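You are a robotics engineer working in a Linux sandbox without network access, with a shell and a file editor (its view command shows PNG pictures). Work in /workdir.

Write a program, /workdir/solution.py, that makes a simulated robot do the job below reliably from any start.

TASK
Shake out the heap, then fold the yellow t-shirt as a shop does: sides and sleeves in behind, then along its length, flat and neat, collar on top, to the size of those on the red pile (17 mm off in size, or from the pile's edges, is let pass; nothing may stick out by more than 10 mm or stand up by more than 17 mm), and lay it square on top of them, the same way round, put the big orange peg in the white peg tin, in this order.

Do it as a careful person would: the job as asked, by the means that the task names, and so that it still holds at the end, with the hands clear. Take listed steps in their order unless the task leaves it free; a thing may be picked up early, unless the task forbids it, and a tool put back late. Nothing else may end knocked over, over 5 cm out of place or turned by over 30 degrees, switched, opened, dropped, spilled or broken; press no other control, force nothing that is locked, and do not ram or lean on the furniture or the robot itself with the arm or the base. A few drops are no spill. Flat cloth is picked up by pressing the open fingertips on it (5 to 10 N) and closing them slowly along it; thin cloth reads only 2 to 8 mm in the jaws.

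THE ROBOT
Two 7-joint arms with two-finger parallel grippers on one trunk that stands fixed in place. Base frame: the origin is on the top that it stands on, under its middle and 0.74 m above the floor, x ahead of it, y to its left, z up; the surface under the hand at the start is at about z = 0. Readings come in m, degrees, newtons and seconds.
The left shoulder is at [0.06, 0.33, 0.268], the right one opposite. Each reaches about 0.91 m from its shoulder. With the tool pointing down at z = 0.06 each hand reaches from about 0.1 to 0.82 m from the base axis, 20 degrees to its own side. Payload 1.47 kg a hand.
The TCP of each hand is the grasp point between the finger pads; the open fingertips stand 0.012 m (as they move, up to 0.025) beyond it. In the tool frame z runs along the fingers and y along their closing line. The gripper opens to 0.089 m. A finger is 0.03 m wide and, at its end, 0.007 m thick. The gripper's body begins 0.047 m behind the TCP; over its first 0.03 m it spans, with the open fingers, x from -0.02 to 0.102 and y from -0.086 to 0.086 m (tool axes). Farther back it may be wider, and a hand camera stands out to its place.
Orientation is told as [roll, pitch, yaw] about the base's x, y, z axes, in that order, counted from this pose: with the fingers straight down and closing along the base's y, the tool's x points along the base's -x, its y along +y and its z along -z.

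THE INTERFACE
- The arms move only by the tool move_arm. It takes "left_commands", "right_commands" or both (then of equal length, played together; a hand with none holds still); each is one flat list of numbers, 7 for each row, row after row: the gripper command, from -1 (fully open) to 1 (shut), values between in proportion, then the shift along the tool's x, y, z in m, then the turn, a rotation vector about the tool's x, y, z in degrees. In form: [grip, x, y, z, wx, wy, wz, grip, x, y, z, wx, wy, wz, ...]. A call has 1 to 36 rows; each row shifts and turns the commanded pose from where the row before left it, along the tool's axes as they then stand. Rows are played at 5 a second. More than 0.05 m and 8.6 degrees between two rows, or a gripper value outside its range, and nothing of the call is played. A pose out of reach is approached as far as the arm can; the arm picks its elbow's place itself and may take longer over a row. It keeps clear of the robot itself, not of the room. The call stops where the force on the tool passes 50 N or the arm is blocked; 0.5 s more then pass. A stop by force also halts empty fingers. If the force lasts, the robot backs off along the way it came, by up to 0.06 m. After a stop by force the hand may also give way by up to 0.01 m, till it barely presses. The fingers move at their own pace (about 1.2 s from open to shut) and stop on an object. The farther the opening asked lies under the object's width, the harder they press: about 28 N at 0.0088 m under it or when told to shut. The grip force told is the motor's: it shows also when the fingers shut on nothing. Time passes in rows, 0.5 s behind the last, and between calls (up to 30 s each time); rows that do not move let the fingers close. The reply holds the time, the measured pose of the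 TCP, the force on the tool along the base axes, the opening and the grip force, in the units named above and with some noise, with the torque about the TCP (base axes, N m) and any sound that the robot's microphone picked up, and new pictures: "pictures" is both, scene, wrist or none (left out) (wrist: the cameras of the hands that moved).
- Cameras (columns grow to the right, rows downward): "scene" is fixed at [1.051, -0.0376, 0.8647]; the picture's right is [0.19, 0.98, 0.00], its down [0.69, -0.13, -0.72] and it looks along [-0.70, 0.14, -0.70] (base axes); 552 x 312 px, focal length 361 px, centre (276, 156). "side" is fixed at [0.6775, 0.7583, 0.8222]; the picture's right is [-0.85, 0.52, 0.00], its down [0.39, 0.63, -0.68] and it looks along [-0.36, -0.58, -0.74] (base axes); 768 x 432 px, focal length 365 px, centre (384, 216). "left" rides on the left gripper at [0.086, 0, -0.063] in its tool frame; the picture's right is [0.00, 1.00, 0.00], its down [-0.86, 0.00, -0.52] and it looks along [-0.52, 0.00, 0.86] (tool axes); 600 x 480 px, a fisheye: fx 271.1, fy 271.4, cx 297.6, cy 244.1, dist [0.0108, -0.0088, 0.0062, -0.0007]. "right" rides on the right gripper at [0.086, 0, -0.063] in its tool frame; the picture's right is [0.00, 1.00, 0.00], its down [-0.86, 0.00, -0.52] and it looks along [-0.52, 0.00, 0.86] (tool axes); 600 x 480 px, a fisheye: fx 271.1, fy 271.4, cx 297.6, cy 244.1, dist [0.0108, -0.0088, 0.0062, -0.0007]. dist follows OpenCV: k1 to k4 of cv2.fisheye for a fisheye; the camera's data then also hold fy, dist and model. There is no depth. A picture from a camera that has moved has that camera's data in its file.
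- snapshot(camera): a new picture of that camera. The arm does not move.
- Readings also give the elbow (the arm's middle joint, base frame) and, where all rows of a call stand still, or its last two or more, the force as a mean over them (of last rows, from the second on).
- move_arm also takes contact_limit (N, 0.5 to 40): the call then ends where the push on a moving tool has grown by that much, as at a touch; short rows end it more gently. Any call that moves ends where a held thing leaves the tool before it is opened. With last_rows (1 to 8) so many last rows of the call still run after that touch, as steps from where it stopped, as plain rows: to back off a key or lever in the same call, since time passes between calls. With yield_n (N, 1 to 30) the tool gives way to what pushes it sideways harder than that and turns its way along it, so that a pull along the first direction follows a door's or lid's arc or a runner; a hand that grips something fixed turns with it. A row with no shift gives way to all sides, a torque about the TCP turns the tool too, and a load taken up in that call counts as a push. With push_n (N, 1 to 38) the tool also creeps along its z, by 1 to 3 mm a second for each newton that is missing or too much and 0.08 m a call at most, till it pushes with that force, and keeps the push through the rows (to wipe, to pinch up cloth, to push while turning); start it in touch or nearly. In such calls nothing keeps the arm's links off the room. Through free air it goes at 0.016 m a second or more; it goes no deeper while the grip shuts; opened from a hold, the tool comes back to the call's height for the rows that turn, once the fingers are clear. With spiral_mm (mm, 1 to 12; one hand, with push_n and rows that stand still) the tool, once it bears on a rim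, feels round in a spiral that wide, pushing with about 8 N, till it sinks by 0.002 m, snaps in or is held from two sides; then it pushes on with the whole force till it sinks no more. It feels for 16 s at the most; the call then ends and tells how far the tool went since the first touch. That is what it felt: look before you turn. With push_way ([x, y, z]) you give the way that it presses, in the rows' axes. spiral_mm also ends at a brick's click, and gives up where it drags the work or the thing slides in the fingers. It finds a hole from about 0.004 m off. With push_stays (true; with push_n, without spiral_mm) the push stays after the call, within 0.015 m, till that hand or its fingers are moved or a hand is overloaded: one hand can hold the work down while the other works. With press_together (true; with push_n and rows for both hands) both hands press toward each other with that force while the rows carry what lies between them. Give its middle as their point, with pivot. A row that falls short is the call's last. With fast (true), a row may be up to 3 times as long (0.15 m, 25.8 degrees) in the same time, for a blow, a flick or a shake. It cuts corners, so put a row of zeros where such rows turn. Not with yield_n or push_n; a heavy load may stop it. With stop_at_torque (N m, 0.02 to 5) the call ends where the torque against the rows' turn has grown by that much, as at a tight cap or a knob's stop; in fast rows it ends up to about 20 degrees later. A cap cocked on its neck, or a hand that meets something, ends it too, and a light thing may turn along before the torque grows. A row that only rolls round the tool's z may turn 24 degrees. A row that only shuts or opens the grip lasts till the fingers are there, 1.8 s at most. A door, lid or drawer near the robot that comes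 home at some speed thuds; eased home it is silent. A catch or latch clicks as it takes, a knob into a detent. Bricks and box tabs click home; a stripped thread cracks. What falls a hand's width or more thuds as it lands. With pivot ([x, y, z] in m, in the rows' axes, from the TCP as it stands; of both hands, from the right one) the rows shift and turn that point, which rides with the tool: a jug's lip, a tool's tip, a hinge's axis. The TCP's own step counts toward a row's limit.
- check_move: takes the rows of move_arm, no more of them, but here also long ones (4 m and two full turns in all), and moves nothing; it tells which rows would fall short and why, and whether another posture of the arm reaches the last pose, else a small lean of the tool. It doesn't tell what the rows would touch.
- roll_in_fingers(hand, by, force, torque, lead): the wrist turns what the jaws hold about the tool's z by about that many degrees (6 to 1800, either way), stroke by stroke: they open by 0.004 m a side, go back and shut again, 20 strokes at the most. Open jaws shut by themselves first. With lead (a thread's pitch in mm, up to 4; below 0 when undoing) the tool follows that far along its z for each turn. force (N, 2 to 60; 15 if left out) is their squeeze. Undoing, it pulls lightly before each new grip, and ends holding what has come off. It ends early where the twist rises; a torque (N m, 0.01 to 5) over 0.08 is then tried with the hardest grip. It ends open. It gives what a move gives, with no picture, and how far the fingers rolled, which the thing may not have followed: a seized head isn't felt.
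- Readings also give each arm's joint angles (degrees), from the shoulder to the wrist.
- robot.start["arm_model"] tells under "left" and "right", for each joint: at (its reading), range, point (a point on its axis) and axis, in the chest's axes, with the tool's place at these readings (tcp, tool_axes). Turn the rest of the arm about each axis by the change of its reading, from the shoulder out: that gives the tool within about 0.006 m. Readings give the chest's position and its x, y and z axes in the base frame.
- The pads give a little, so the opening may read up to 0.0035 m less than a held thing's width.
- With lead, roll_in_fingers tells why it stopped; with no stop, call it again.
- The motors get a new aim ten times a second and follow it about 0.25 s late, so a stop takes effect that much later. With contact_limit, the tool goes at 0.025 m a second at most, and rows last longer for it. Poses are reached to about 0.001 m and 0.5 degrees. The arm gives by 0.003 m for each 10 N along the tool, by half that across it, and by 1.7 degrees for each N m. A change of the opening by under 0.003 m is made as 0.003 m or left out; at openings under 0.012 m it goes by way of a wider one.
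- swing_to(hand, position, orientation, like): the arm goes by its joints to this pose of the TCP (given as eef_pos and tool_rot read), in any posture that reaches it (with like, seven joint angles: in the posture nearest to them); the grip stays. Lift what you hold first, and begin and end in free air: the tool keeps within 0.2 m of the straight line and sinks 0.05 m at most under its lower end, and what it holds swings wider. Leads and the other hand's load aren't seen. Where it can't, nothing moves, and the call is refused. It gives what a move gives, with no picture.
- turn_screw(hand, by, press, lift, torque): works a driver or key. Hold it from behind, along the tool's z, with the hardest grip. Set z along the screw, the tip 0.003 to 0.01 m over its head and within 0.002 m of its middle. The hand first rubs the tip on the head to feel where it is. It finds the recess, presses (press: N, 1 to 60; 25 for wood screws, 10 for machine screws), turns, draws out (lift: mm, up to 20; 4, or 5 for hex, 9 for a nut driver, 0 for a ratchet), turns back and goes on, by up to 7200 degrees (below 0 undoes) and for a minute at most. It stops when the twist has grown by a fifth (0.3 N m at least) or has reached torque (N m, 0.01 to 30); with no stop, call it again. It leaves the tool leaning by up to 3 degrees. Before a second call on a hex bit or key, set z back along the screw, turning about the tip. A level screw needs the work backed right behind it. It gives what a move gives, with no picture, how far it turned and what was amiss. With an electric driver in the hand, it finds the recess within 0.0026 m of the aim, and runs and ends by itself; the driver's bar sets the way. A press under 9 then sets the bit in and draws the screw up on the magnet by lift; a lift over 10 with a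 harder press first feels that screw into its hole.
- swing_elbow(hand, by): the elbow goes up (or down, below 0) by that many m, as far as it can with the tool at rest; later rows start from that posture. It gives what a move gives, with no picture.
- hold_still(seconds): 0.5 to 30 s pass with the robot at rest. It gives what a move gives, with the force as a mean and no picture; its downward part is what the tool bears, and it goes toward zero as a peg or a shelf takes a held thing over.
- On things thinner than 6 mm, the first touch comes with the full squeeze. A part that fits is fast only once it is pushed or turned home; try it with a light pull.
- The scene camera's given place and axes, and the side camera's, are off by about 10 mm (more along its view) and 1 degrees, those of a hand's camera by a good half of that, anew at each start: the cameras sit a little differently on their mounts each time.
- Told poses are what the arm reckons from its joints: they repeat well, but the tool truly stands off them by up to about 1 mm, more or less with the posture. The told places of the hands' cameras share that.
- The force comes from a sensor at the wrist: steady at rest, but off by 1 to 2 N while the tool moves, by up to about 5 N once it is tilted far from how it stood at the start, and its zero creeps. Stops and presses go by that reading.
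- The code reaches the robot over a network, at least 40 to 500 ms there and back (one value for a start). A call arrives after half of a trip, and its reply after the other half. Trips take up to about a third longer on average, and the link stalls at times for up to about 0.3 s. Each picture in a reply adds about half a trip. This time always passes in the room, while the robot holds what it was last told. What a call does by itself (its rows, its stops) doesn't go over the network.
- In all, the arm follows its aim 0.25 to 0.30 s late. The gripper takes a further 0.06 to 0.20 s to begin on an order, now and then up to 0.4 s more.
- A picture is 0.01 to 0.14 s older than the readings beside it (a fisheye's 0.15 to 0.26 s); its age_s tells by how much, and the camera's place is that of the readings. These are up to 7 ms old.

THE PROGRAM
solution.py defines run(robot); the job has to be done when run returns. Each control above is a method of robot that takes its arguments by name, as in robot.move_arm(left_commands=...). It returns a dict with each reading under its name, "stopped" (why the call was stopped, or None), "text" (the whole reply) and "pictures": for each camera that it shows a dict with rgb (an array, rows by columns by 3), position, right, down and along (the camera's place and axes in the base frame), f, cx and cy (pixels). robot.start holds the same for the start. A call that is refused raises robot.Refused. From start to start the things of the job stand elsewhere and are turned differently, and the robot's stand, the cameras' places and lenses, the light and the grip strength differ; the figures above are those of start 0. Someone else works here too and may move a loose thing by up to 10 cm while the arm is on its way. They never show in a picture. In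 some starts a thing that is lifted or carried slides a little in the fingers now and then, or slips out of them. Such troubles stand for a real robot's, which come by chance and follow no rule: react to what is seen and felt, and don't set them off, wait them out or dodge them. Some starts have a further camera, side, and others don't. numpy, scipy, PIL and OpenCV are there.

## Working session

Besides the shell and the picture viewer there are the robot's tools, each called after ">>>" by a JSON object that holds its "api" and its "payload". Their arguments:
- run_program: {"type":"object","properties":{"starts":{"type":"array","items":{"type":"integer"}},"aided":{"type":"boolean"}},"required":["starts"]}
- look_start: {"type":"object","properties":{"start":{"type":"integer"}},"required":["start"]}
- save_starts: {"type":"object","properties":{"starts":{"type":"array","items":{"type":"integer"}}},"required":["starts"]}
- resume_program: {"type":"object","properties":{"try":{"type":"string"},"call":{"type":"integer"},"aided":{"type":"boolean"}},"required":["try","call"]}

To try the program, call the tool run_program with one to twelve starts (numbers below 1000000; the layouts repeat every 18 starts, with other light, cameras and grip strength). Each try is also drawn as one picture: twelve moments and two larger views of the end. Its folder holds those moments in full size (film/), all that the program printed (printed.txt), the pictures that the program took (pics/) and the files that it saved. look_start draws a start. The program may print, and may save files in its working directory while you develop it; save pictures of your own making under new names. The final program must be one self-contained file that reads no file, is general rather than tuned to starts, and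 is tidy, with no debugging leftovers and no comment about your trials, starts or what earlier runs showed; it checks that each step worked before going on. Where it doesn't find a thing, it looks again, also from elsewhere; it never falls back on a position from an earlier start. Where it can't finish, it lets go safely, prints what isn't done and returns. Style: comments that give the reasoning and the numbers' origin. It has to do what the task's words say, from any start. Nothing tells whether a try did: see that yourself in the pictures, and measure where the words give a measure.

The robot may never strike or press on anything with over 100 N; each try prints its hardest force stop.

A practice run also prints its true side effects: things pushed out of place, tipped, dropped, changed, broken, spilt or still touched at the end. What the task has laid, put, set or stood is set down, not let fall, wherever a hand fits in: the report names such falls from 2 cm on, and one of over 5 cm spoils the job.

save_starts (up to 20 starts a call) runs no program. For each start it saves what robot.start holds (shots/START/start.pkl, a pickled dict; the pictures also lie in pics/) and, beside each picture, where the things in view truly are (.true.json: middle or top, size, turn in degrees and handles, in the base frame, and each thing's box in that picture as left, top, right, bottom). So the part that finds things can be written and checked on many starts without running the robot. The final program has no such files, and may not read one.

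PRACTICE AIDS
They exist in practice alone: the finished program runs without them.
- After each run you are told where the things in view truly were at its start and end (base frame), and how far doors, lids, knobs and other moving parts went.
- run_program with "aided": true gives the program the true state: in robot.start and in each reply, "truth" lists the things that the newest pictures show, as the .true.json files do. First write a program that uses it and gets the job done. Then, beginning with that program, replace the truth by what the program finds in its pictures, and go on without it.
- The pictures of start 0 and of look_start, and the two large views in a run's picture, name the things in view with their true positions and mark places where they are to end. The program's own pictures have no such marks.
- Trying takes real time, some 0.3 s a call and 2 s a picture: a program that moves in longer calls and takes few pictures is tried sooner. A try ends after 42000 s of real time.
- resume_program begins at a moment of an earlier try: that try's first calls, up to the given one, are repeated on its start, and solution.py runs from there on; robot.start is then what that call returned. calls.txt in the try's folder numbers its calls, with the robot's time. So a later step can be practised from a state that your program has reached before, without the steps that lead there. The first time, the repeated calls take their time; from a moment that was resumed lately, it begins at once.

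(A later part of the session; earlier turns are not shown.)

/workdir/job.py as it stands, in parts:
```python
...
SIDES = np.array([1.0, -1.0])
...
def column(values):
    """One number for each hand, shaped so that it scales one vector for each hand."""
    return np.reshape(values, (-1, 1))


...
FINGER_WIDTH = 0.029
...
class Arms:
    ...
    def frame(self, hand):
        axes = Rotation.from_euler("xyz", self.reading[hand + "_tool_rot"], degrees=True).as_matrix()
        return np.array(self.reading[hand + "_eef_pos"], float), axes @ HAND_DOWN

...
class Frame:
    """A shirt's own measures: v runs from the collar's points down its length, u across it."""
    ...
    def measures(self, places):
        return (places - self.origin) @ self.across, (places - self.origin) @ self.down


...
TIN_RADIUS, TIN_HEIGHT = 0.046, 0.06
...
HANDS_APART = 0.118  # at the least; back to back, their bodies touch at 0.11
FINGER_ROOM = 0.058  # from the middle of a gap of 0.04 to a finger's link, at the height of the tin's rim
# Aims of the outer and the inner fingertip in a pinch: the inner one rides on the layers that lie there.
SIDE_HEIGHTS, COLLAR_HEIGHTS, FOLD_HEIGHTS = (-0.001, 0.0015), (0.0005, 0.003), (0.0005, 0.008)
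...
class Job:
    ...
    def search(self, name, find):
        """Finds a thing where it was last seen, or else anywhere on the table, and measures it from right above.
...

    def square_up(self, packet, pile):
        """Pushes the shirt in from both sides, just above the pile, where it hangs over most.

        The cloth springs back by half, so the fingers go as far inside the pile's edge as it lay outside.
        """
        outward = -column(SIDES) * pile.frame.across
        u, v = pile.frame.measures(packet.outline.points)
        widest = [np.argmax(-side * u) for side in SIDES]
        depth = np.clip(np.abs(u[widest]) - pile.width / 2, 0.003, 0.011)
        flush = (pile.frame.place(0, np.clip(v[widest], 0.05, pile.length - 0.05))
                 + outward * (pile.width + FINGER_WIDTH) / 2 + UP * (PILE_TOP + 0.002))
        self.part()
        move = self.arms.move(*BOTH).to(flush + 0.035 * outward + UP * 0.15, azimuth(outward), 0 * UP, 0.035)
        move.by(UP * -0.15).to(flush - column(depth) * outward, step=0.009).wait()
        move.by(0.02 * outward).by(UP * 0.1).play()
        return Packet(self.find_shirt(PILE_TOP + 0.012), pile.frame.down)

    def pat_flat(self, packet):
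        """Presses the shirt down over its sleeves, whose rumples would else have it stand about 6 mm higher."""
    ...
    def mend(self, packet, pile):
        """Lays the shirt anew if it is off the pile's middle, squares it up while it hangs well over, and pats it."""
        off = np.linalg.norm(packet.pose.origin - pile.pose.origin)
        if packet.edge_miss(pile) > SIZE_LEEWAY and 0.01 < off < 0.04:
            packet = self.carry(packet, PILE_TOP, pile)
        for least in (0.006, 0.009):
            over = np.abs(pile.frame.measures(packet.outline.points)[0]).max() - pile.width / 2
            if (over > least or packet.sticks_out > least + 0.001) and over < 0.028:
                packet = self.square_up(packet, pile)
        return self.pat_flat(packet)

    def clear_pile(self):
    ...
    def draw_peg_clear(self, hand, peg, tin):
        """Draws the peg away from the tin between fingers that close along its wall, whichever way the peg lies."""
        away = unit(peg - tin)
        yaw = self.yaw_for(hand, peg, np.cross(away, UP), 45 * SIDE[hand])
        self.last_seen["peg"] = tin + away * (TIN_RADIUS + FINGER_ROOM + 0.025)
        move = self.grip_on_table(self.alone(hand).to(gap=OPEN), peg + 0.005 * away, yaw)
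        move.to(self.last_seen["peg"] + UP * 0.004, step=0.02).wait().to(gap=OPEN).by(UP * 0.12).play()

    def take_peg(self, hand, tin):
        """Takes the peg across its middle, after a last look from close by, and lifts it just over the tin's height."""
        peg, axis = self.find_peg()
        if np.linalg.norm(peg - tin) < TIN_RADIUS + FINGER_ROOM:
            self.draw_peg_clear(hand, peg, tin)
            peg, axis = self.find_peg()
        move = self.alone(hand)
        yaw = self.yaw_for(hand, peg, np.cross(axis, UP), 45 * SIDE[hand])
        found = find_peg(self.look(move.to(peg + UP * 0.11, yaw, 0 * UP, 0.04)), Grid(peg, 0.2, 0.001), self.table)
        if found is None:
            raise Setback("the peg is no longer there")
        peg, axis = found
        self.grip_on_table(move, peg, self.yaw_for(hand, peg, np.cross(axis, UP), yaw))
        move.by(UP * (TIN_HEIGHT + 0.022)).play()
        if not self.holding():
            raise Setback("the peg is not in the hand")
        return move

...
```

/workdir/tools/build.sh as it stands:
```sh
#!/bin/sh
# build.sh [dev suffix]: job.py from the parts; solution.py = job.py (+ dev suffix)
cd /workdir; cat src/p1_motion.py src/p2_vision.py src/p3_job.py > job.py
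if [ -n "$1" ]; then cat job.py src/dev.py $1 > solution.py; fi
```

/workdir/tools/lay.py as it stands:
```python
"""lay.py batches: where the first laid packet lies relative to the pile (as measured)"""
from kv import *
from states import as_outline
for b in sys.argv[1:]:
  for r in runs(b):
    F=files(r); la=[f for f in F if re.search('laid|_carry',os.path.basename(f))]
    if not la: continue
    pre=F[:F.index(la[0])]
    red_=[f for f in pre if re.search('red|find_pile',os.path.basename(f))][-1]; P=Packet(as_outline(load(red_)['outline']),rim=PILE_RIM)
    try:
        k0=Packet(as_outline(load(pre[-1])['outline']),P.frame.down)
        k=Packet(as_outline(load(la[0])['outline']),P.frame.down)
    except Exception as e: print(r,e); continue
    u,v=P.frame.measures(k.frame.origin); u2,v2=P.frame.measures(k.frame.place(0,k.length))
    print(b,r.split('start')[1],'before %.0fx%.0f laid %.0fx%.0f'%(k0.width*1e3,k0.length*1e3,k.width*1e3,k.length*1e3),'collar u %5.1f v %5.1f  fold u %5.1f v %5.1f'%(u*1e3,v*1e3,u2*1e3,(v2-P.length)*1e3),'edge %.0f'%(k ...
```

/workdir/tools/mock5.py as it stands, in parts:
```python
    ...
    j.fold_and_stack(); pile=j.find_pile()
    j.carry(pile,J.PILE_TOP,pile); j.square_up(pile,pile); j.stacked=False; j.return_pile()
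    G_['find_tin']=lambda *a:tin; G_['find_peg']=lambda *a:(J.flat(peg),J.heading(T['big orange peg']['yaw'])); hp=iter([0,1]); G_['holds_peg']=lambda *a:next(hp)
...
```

```bash
cd /workdir; python3 - <<'E'
def sub(f,a,b):
    s=open(f).read(); assert s.count(a)==1,(f,a,s.count(a)); open(f,'w').write(s.replace(a,b))
J='src/p3_job.py'
sub(J,"FINGER_ROOM = 0.058  # from the middle of a gap of 0.04 to a finger's link, at the height of the tin's rim\n",
      "# With a gap of 0.04, the fingers' links reach this far along and across it at the height of the tin's rim.\nLINKS_REACH = np.array([0.058, 0.02])\n")
sub(J,"tin + away * (TIN_RADIUS + FINGER_ROOM + 0.025)","tin + away * (TIN_RADIUS + LINKS_REACH[0] + 0.025)")
sub(J,"        if np.linalg.norm(peg - tin) < TIN_RADIUS + FINGER_ROOM:\n",
      "        if np.linalg.norm(np.maximum(np.abs(Frame(peg, axis).measures(tin)) - LINKS_REACH, 0)) < TIN_RADIUS:\n")
E
sh tools/build.sh; awk 'length>120{print FILENAME": "FNR}' job.py; python3 tools/mock5.py 15 5 2>&1 | tail; cd tools; python3 fin.py 029; python3 lay.py 029
```

```text
   stance left [0.22 0.29 0.04] skew 15 [-4. 14.  0.] span 0.149
   push False [0.291 0.375 0.   ] 6
   clock 407 calls 181
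== 5 lane 0.00
   stance right [0.56 0.16 0.  ] skew 0 [ 5. -0.  0.] span 0.620
   stance left [ 0.56 -0.16  0.  ] skew 0 [ 5. -0. -0.] span 0.621
   push False [0.354 0.224 0.   ] 0
   stance left [0.24 0.29 0.04] skew 0 [-0. 20.  0.] span 0.153
   push False [0.317 0.402 0.   ] -5
   clock 396 calls 175
343 14 size 186 x 224 ext 196 x 224 out 8.2 edge 7.8 (pile 188 x 226)
343 15 size 185 x 223 ext 196 x 222 out 7.1 edge 5.9 (pile 188 x 226)
343 16 size 188 x 225 ext 200 x 225 out 8.8 edge 11.2 (pile 188 x 226)
343 17 size 187 x 225 ext 201 x 225 out 10.5 edge 12.2 (pile 188 x 226)
343 18 size 188 x 224 ext 195 x 222 out 5.0 
346 16 size 200 x 229 ext 208 x 230 out 5.0 edge 11.2 (pile 189 x 228)
346 17 size 197 x 228 ext 201 x 229 out 3.8 edge 11.5 (pile 189 x 228)
346 18 size 194 x 228 ext 199 x 229 out 4.3 edge 9.6 (pile 189 x 228)
346 19 size 199 x 229 ext 205 x 229 out 4.3 edge 14.9 (pile 189 x 228)
346 20 size 199 x 230 ext 205 x 229 out 4.4 edge 15.1 (pile 189 x 228)
346 21 size 201 x 231 ext 206 x 230 out 3.7 
346 22 size 202 x 232 ext 206 x 231 out 3.3 
348 14 size 176 x 233 ext 180 x 234 out 3.5 edge 11.5 (pile 190 x 228)
348 15 size 177 x 232 ext 182 x 231 out 4.3 edge 8.3 (pile 190 x 228)
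348 16 size 178 x 232 ext 182 x 231 out 3.3 edge 7.4 (pile 190 x 228)
348 17 size 178 x 235 ext 181 x 234 out 2.8 
349 16 size 185 x 231 ext 199 x 231 out 9.6 edge 9.8 (pile 189 x 228)
349 17 size 184 x 232 ext 194 x 233 out 7.6 edge 11.8 (pile 189 x 228)
349 18 size 187 x 233 ext 198 x 234 out 9.2 edge 13.1 (pile 189 x 228)
349 19 size 186 x 233 ext 197 x 233 out 8.3 edge 11.2 (pile 189 x 228)
349 54 size 189 x 233 ext 193 x 234 out 3.7 edge 29.3 (pile 189 x 228)
349 55 size 190 x 236 ext 191 x 237 out 3.9 edge 29.1 (pile 189 x 228)
349 56 size 189 x 236 ext 192 x 236 out 3.4 edge 29.5 (pile 189 x 228)
349 57 size 190 x 235 ext 191 x 235 out 2.7 
351 14 size 188 x 221 ext 196 x 223 out 4.8 edge 8.7 (pile 189 x 227)
351 15 size 189 x 223 ext 199 x 223 out 6.3 edge 8.3 (pile 189 x 227)
351 16 size 190 x 222 ext 198 x 222 out 5.1 edge 7.2 (pile 189 x 227)
351 17 size 187 x 227 ext 227 x 227 out 36.2 
352 12 size 177 x 139 ext 211 x 141 out 20.2 
352 23 size 167 x 177 ext 195 x 186 out 26.2 
353 15 size 184 x 228 ext 192 x 227 out 6.6 edge 7.4 (pile 188 x 226)
353 16 size 183 x 229 ext 190 x 227 out 6.0 edge 8.7 (pile 188 x 226)
353 17 size 184 x 228 ext 194 x 227 out 7.0 edge 7.5 (pile 188 x 226)
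353 18 size 185 x 228 ext 194 x 227 out 5.8 edge 8.4 (pile 188 x 226)
353 19 size 186 x 230 ext 193 x 229 out 5.4 
354 16 size 180 x 237 ext 190 x 237 out 5.7 edge 10.1 (pile 189 x 229)
354 17 size 182 x 239 ext 191 x 239 out 5.9 edge 8.1 (pile 189 x 229)
354 18 size 184 x 237 ext 191 x 237 out 5.3 edge 7.4 (pile 189 x 229)
354 19 size 182 x 237 ext 190 x 237 out 5.2 
355 16 size 189 x 228 ext 195 x 229 out 4.7 edge 6.7 (pile 189 x 228)
355 17 size 187 x 228 ext 190 x 227 out 3.1 edge 4.3 (pile 189 x 228)
355 18 size 189 x 228 ext 192 x 227 out 3.7 edge 5.4 (pile 189 x 228)
355 19 size 189 x 228 ext 192 x 227 out 3.7 edge 4.9 (pile 189 x 228)
355 20 size 190 x 230 ext 194 x 229 out 3.4 
355 21 size 189 x 229 ext 192 x 229 out 3.5 
357 14 size 182 x 227 ext 188 x 228 out 4.5 edge 8.5 (pile 188 x 227)
357 15 size 183 x 228 ext 189 x 229 out 5.5 edge 7.4 (pile 188 x 227)
357 16 size 183 x 228 ext 188 x 230 out 5.2 edge 7.1 (pile 188 x 227)
357 17 size 184 x 230 ext 190 x 230 out 5.1 
358 14 size 179 x 227 ext 183 x 227 out 3.1 edge 6.8 (pile 186 x 225)
358 15 size 181 x 227 ext 185 x 226 out 3.4 edge 4.2 (pile 186 x 225)
358 16 size 179 x 226 ext 185 x 226 out 4.7 edge 6.1 (pile 186 x 225)
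358 17 size 181 x 228 ext 187 x 229 out 4.1 
359 14 size 180 x 232 ext 186 x 232 out 4.6 edge 21.6 (pile 188 x 228)
359 15 size 188 x 231 ext 200 x 230 out 8.5 edge 7.5 (pile 188 x 228)
359 16 size 188 x 230 ext 194 x 229 out 4.6 edge 4.6 (pile 188 x 228)
359 17 size 189 x 231 ext 197 x 230 out 5.9 edge 6.0 (pile 188 x 228)
359 18 size 190 x 231 ext 198 x 230 out 5.9 edge 7.1 (pile 188 x 228)
359 19 size 190 x 231 ext 198 x 230 out 5.8 
029 343 before 187x221 laid 186x224 collar u   1.9 v   1.7  fold u  -3.6 v   0.1 edge 8 pile [0.368 0.261]
029 346 before 180x222 laid 200x229 collar u  -0.2 v   0.5  fold u   2.2 v   2.2 edge 11 pile [0.363 0.227]
029 348 before 171x229 laid 176x233 collar u  -4.4 v  -0.4  fold u   2.8 v   4.6 edge 11 pile [0.357 0.351]
029 349 before 184x224 laid 185x231 collar u   0.9 v  -9.2  fold u  -0.7 v  -6.1 edge 10 pile [0.365 0.263]
029 351 before 175x226 laid 188x221 collar u  -2.3 v   6.0  fold u   3.9 v  -0.2 edge 9 pile [0.343 0.208]
029 352 before 188x231 laid 177x139 collar u 586.8 v -160.7  fold u 632.0 v -259.8 edge 643 pile [0.169 0.646]
029 353 before 173x233 laid 184x228 collar u   3.6 v   1.1  fold u   5.5 v   3.0 edge 7 pile [0.353 0.125]
029 354 before 173x233 laid 180x237 collar u  -5.8 v  -3.0  fold u   1.4 v   5.0 edge 10 pile [0.364 0.05 ]
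029 355 before 186x226 laid 189x228 collar u  -4.2 v   4.1  fold u  -1.9 v   4.0 edge 7 pile [0.362 0.073]
029 357 before 184x223 laid 182x227 collar u  -5.3 v   1.7  fold u   4.4 v   1.8 edge 9 pile [0.33  0.206]
029 358 before 178x223 laid 179x227 collar u   3.6 v  -3.1  fold u  -0.9 v  -0.6 edge 7 pile [0.342 0.151]
029 359 before 180x231 laid 180x232 collar u  17.4 v   5.0  fold u   1.8 v   9.0 edge 22 pile [0.356 0.368]
```

View /workdir/view/a.png

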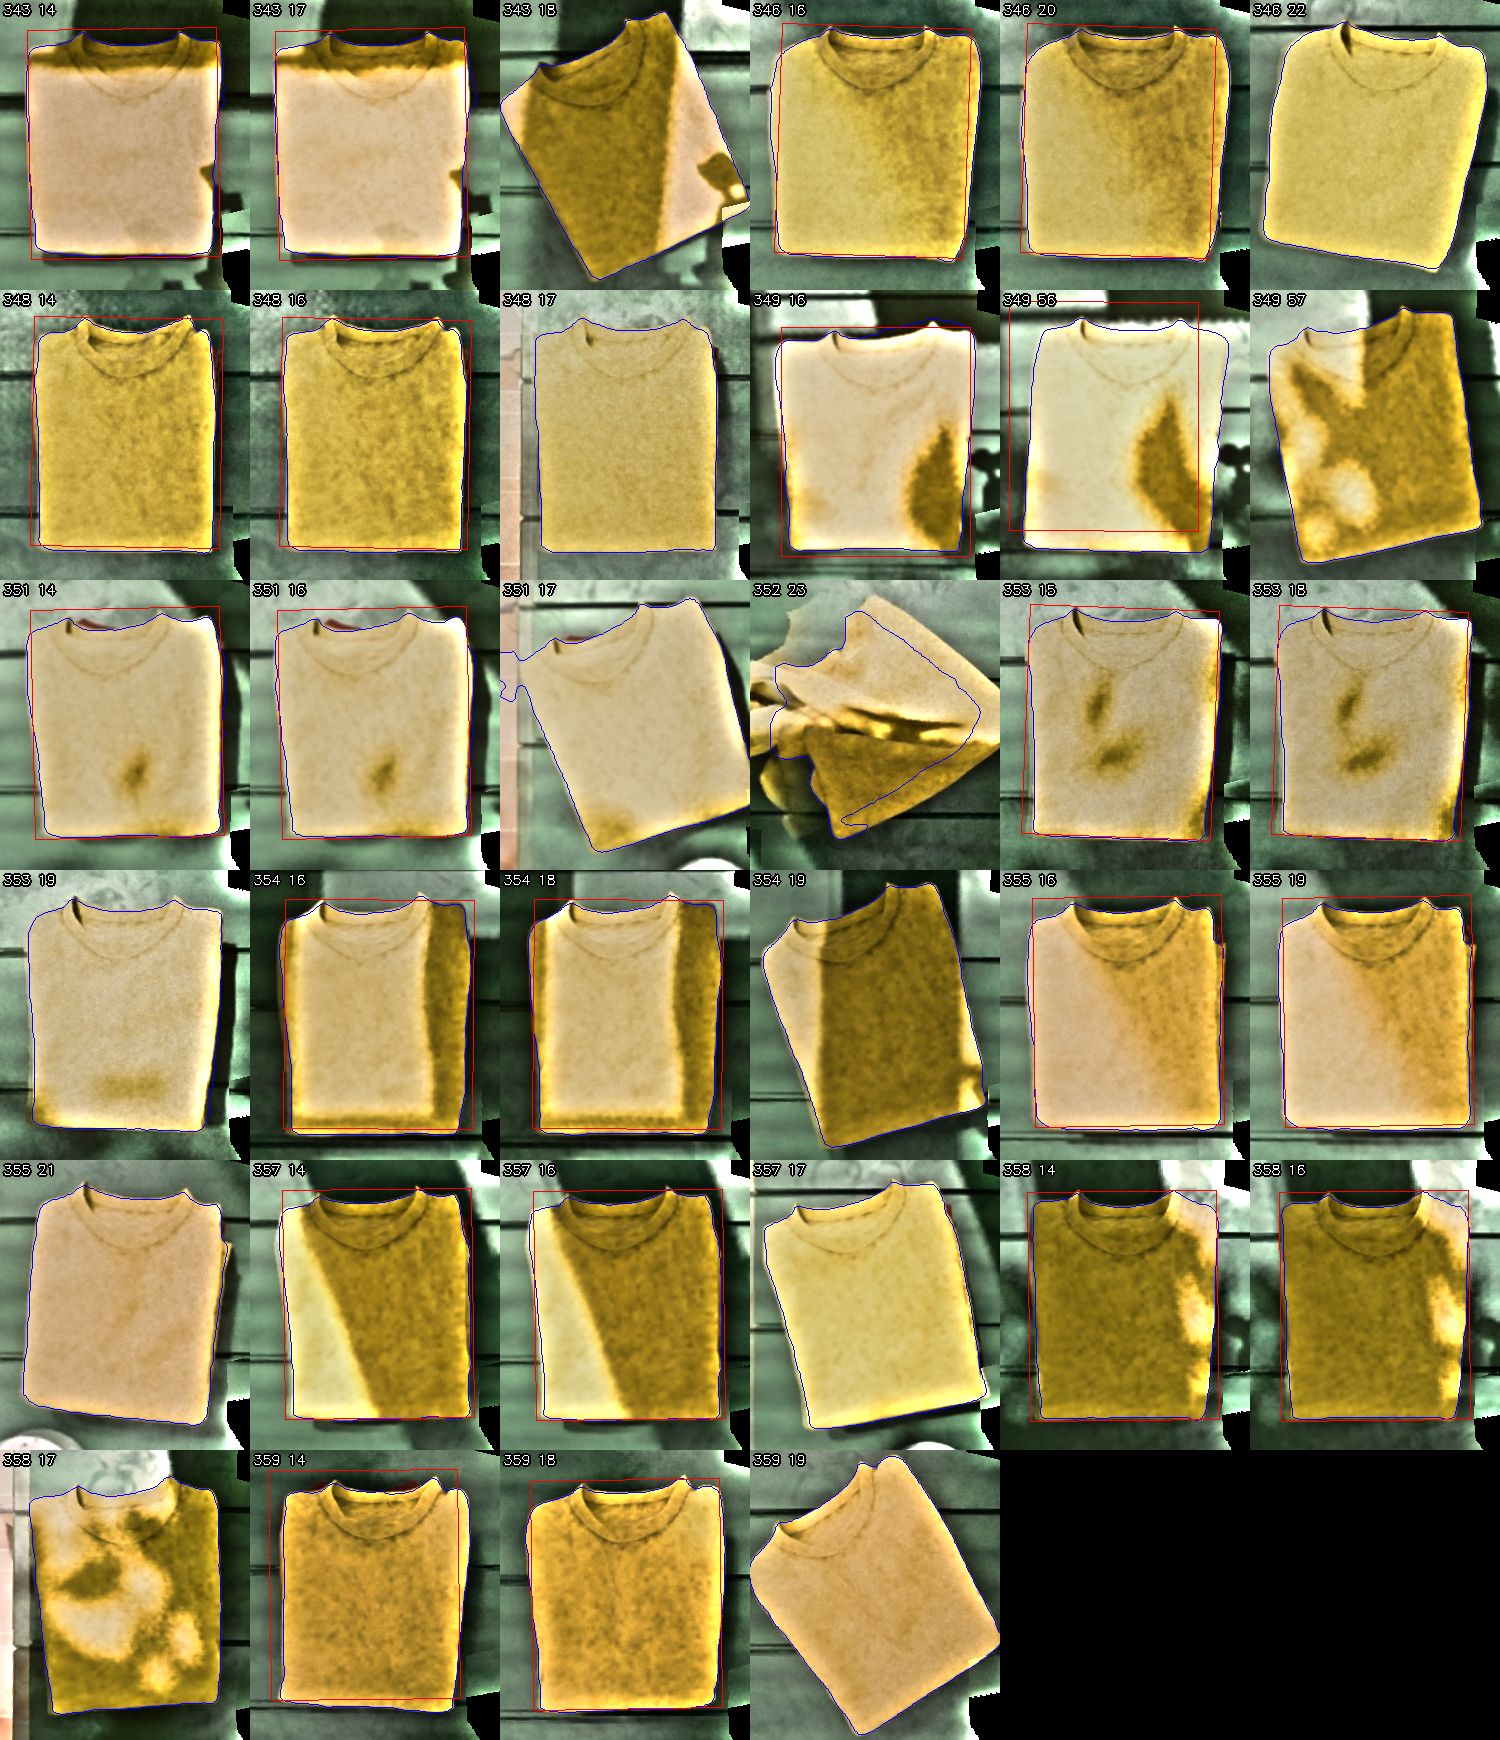

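```bash
cd /workdir; for r in runs/028_start*; do echo == $r; python3 - $r <<'E'
import sys,re,numpy as np,ast
L=open(sys.argv[1]+'/log.txt').read().split('\n')
last=None;Y=None;pre=[]
for l in L:
    m=re.match(r'#\d+ \S+ (\S+)',l)
    if m and 'views_of' not in m.group(1) and 'swing' not in m.group(1) and 'part' not in m.group(1) and 'alone' not in m.group(1): last=m.group(1)
    m=re.match(r'\s+Y corners (\[\[.*?\]\]) own.* top (\S+)',l)
    if m: Y=(np.array(ast.literal_eval(m.group(1))),float(m.group(2)))
    if 'PACKET' in l and last and re.search('carry|square|pat|push',last) and Y is not None and Y[1]>0.055:
        c=Y[0][:,:2]; e=np.linalg.norm(c-np.roll(c,1,0),axis=1)
        print('  ',last.split('/')[-1].ljust(10),'top %.3f'%Y[1],'true sides',np.round(e*1e3).astype(int),l.split('az')[1][6:])
E
done
```

```text
== runs/028_start318
   push       top 0.094 true sides [129 195 176 175]  0.189 x 0.229 out 0.002
   push       top 0.094 true sides [129 195 176 175]  0.189 x 0.227 out 0.002
== runs/028_start319
   carry      top 0.077 true sides [177 208 199 201] 0.194 x 0.240 out 0.007
   pat        top 0.072 true sides [178 209 200 201] 0.196 x 0.238 out 0.006
   square_up  top 0.076 true sides [179 208 190 206] 0.190 x 0.239 out 0.007
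   pat        top 0.072 true sides [179 208 192 207] 0.193 x 0.239 out 0.006
   pat        top 0.072 true sides [179 208 192 207] 0.194 x 0.240 out 0.007
   push       top 0.072 true sides [209 193 208 178]  0.195 x 0.238 out 0.006
   push       top 0.072 true sides [179 208 192 208]  0.193 x 0.237 out 0.008
== runs/028_start320
   carry      top 0.077 true sides [171 213 178 199] 0.183 x 0.229 out 0.004
   pat        top 0.071 true sides [171 213 179 200] 0.184 x 0.228 out 0.005
   pat        top 0.070 true sides [173 212 180 199] 0.186 x 0.228 out 0.004
   pat        top 0.070 true sides [173 212 180 199] 0.186 x 0.228 out 0.004
   push       top 0.070 true sides [173 213 180 200] 0.185 x 0.228 out 0.005
   push       top 0.070 true sides [173 213 181 200] 0.184 x 0.228 out 0.006
== runs/028_start321
   carry      top 0.082 true sides [162 213 177 205] 0.170 x 0.233 out 0.006
   pat        top 0.075 true sides [163 216 178 206] 0.174 x 0.234 out 0.004
   pat        top 0.074 true sides [163 216 181 206] 0.172 x 0.233 out 0.007
   pat        top 0.074 true sides [163 216 181 206] 0.173 x 0.233 out 0.006
   push       top 0.074 true sides [163 216 181 205]  0.173 x 0.234 out 0.005
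== runs/028_start322
   carry      top 0.084 true sides [218 163 212 155]  0.173 x 0.231 out 0.010
   pat        top 0.077 true sides [221 168 213 155]  0.175 x 0.233 out 0.009
   square_up  top 0.077 true sides [220 161 213 155]  0.175 x 0.233 out 0.006
   pat        top 0.076 true sides [221 169 210 154]  0.175 x 0.232 out 0.008
   pat        top 0.076 true sides [221 169 210 154]  0.174 x 0.232 out 0.008
   push       top 0.076 true sides [153 221 169 211] 0.175 x 0.234 out 0.008
== runs/028_start323
   carry      top 0.080 true sides [164 213 170 209]  0.173 x 0.240 out 0.005
   pat        top 0.073 true sides [164 215 172 211] 0.172 x 0.242 out 0.004
   pat        top 0.072 true sides [164 216 178 211]  0.173 x 0.242 out 0.006
   pat        top 0.072 true sides [164 216 178 211] 0.173 x 0.242 out 0.005
   push       top 0.072 true sides [164 218 177 213]  0.174 x 0.241 out 0.004
== runs/028_start325
   carry      top 0.080 true sides [151 213 171 207] 0.172 x 0.228 out 0.006
   pat        top 0.074 true sides [151 212 172 208] 0.172 x 0.228 out 0.007
   square_up  top 0.074 true sides [151 213 170 209] 0.173 x 0.228 out 0.005
   pat        top 0.073 true sides [151 212 173 207] 0.173 x 0.227 out 0.007
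   pat        top 0.073 true sides [151 212 173 207] 0.174 x 0.227 out 0.006
   push       top 0.073 true sides [151 213 174 209]  0.174 x 0.229 out 0.006
== runs/028_start327
   carry      top 0.079 true sides [147 220 163 211] 0.167 x 0.236 out 0.004
   pat        top 0.074 true sides [148 220 165 211] 0.168 x 0.236 out 0.004
   pat        top 0.073 true sides [149 220 170 204] 0.168 x 0.235 out 0.004
   pat        top 0.073 true sides [149 220 170 204] 0.168 x 0.234 out 0.006
   push       top 0.072 true sides [149 220 167 210] 0.168 x 0.237 out 0.005
== runs/028_start328
   carry      top 0.078 true sides [158 212 163 213]  0.175 x 0.231 out 0.004
   pat        top 0.074 true sides [159 210 164 214]  0.173 x 0.232 out 0.006
   pat        top 0.073 true sides [160 210 163 213]  0.174 x 0.232 out 0.004
   pat        top 0.073 true sides [160 210 163 213]  0.174 x 0.233 out 0.004
   push       top 0.073 true sides [211 164 214 159]  0.174 x 0.233 out 0.005
   push       top 0.073 true sides [211 163 214 160]  0.173 x 0.232 out 0.004
== runs/028_start330
   carry      top 0.078 true sides [151 217 171 214]  0.168 x 0.236 out 0.009
   pat        top 0.075 true sides [151 217 171 212]  0.170 x 0.236 out 0.008
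   square_up  top 0.075 true sides [151 217 171 212]  0.170 x 0.237 out 0.008
   pat        top 0.073 true sides [152 217 172 211]  0.172 x 0.236 out 0.007
   pat        top 0.073 true sides [152 217 172 211]  0.173 x 0.236 out 0.005
   push       top 0.073 true sides [152 217 172 213]  0.172 x 0.234 out 0.004
== runs/028_start331
   carry      top 0.079 true sides [159 203 170 212] 0.168 x 0.228 out 0.008
   pat        top 0.073 true sides [159 204 171 213]  0.168 x 0.231 out 0.008
   square_up  top 0.073 true sides [159 204 171 213]  0.169 x 0.231 out 0.007
   pat        top 0.074 true sides [160 203 171 211]  0.170 x 0.230 out 0.007
   pat        top 0.074 true sides [160 203 171 211]  0.169 x 0.230 out 0.006
   push       top 0.073 true sides [161 204 174 212] 0.169 x 0.229 out 0.007
   push       top 0.073 true sides [161 202 173 211] 0.169 x 0.230 out 0.007
== runs/028_start333
   push       top 0.112 true sides [157 116 109 154]  0.189 x 0.228 out 0.002
```

```bash
cd /workdir; python3 - <<'E'
def sub(f,a,b):
    s=open(f).read(); assert s.count(a)==1,(f,a,s.count(a)); open(f,'w').write(s.replace(a,b))
J='src/p3_job.py'
sub(J,'''    def square_up(self, packet, pile):
        """Pushes the shirt in from both sides, just above the pile, where it hangs over most.

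        The cloth springs back by half, so the fingers go as far inside the pile's edge as it lay outside.
        """
        outward = -column(SIDES) * pile.frame.across
        u, v = pile.frame.measures(packet.outline.points)
''','''    def square_up(self, packet, pile, least):
        """Pushes the shirt in from both sides, just above the pile, where it hangs over by more than `least`.

        The cloth springs back by half, so the fingers go as far inside the pile's edge as it lay outside.
        A shirt that hangs over by a finger's width is past such help.
        """
        outward = -column(SIDES) * pile.frame.across
        u, v = pile.frame.measures(packet.outline.points)
        over = np.abs(u).max() - pile.width / 2
        if over > FINGER_WIDTH or max(over, packet.sticks_out - 0.001) < least:
            return packet
''')
sub(J,'''        """Lays the shirt anew if it is off the pile's middle, squares it up while it hangs well over, and pats it."""
''','''        """Lays the shirt anew if it is off the pile's middle, squares it up, and pats it, which may spread it again."""
''')
sub(J,'''        for least in (0.006, 0.009):
            over = np.abs(pile.frame.measures(packet.outline.points)[0]).max() - pile.width / 2
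            if (over > least or packet.sticks_out > least + 0.001) and over < 0.028:
                packet = self.square_up(packet, pile)
        return self.pat_flat(packet)
''','''        for least in (0.006, 0.009):
            packet = self.square_up(packet, pile, least)
        return self.square_up(self.pat_flat(packet), pile, 0.0085)
''')
E
sed -i 's/j.square_up(pile,pile)/j.square_up(pile,pile,-1)/' tools/mock5.py
sh tools/build.sh; awk 'length>120{print FILENAME": "FNR}' job.py; python3 -m pyflakes job.py; python3 tools/mock5.py 0 6 7 10 12 13 17 2>&1 | grep -v "stance\|push"; cp job.py solution.py; rm -rf old/src_033; cp -r src old/src_033; cp job.py old/job_033.py
```

```text
== 0 lane 0.00
   clock 450 calls 200
== 6 lane 0.12
   clock 420 calls 187
== 7 lane 0.05
   clock 434 calls 192
== 10 lane 0.10
   clock 446 calls 200
== 12 lane -0.17
   clock 466 calls 206
== 13 lane -0.16
   clock 477 calls 211
== 17 lane 0.15
   clock 415 calls 183
python3.13: No module named pyflakes
```

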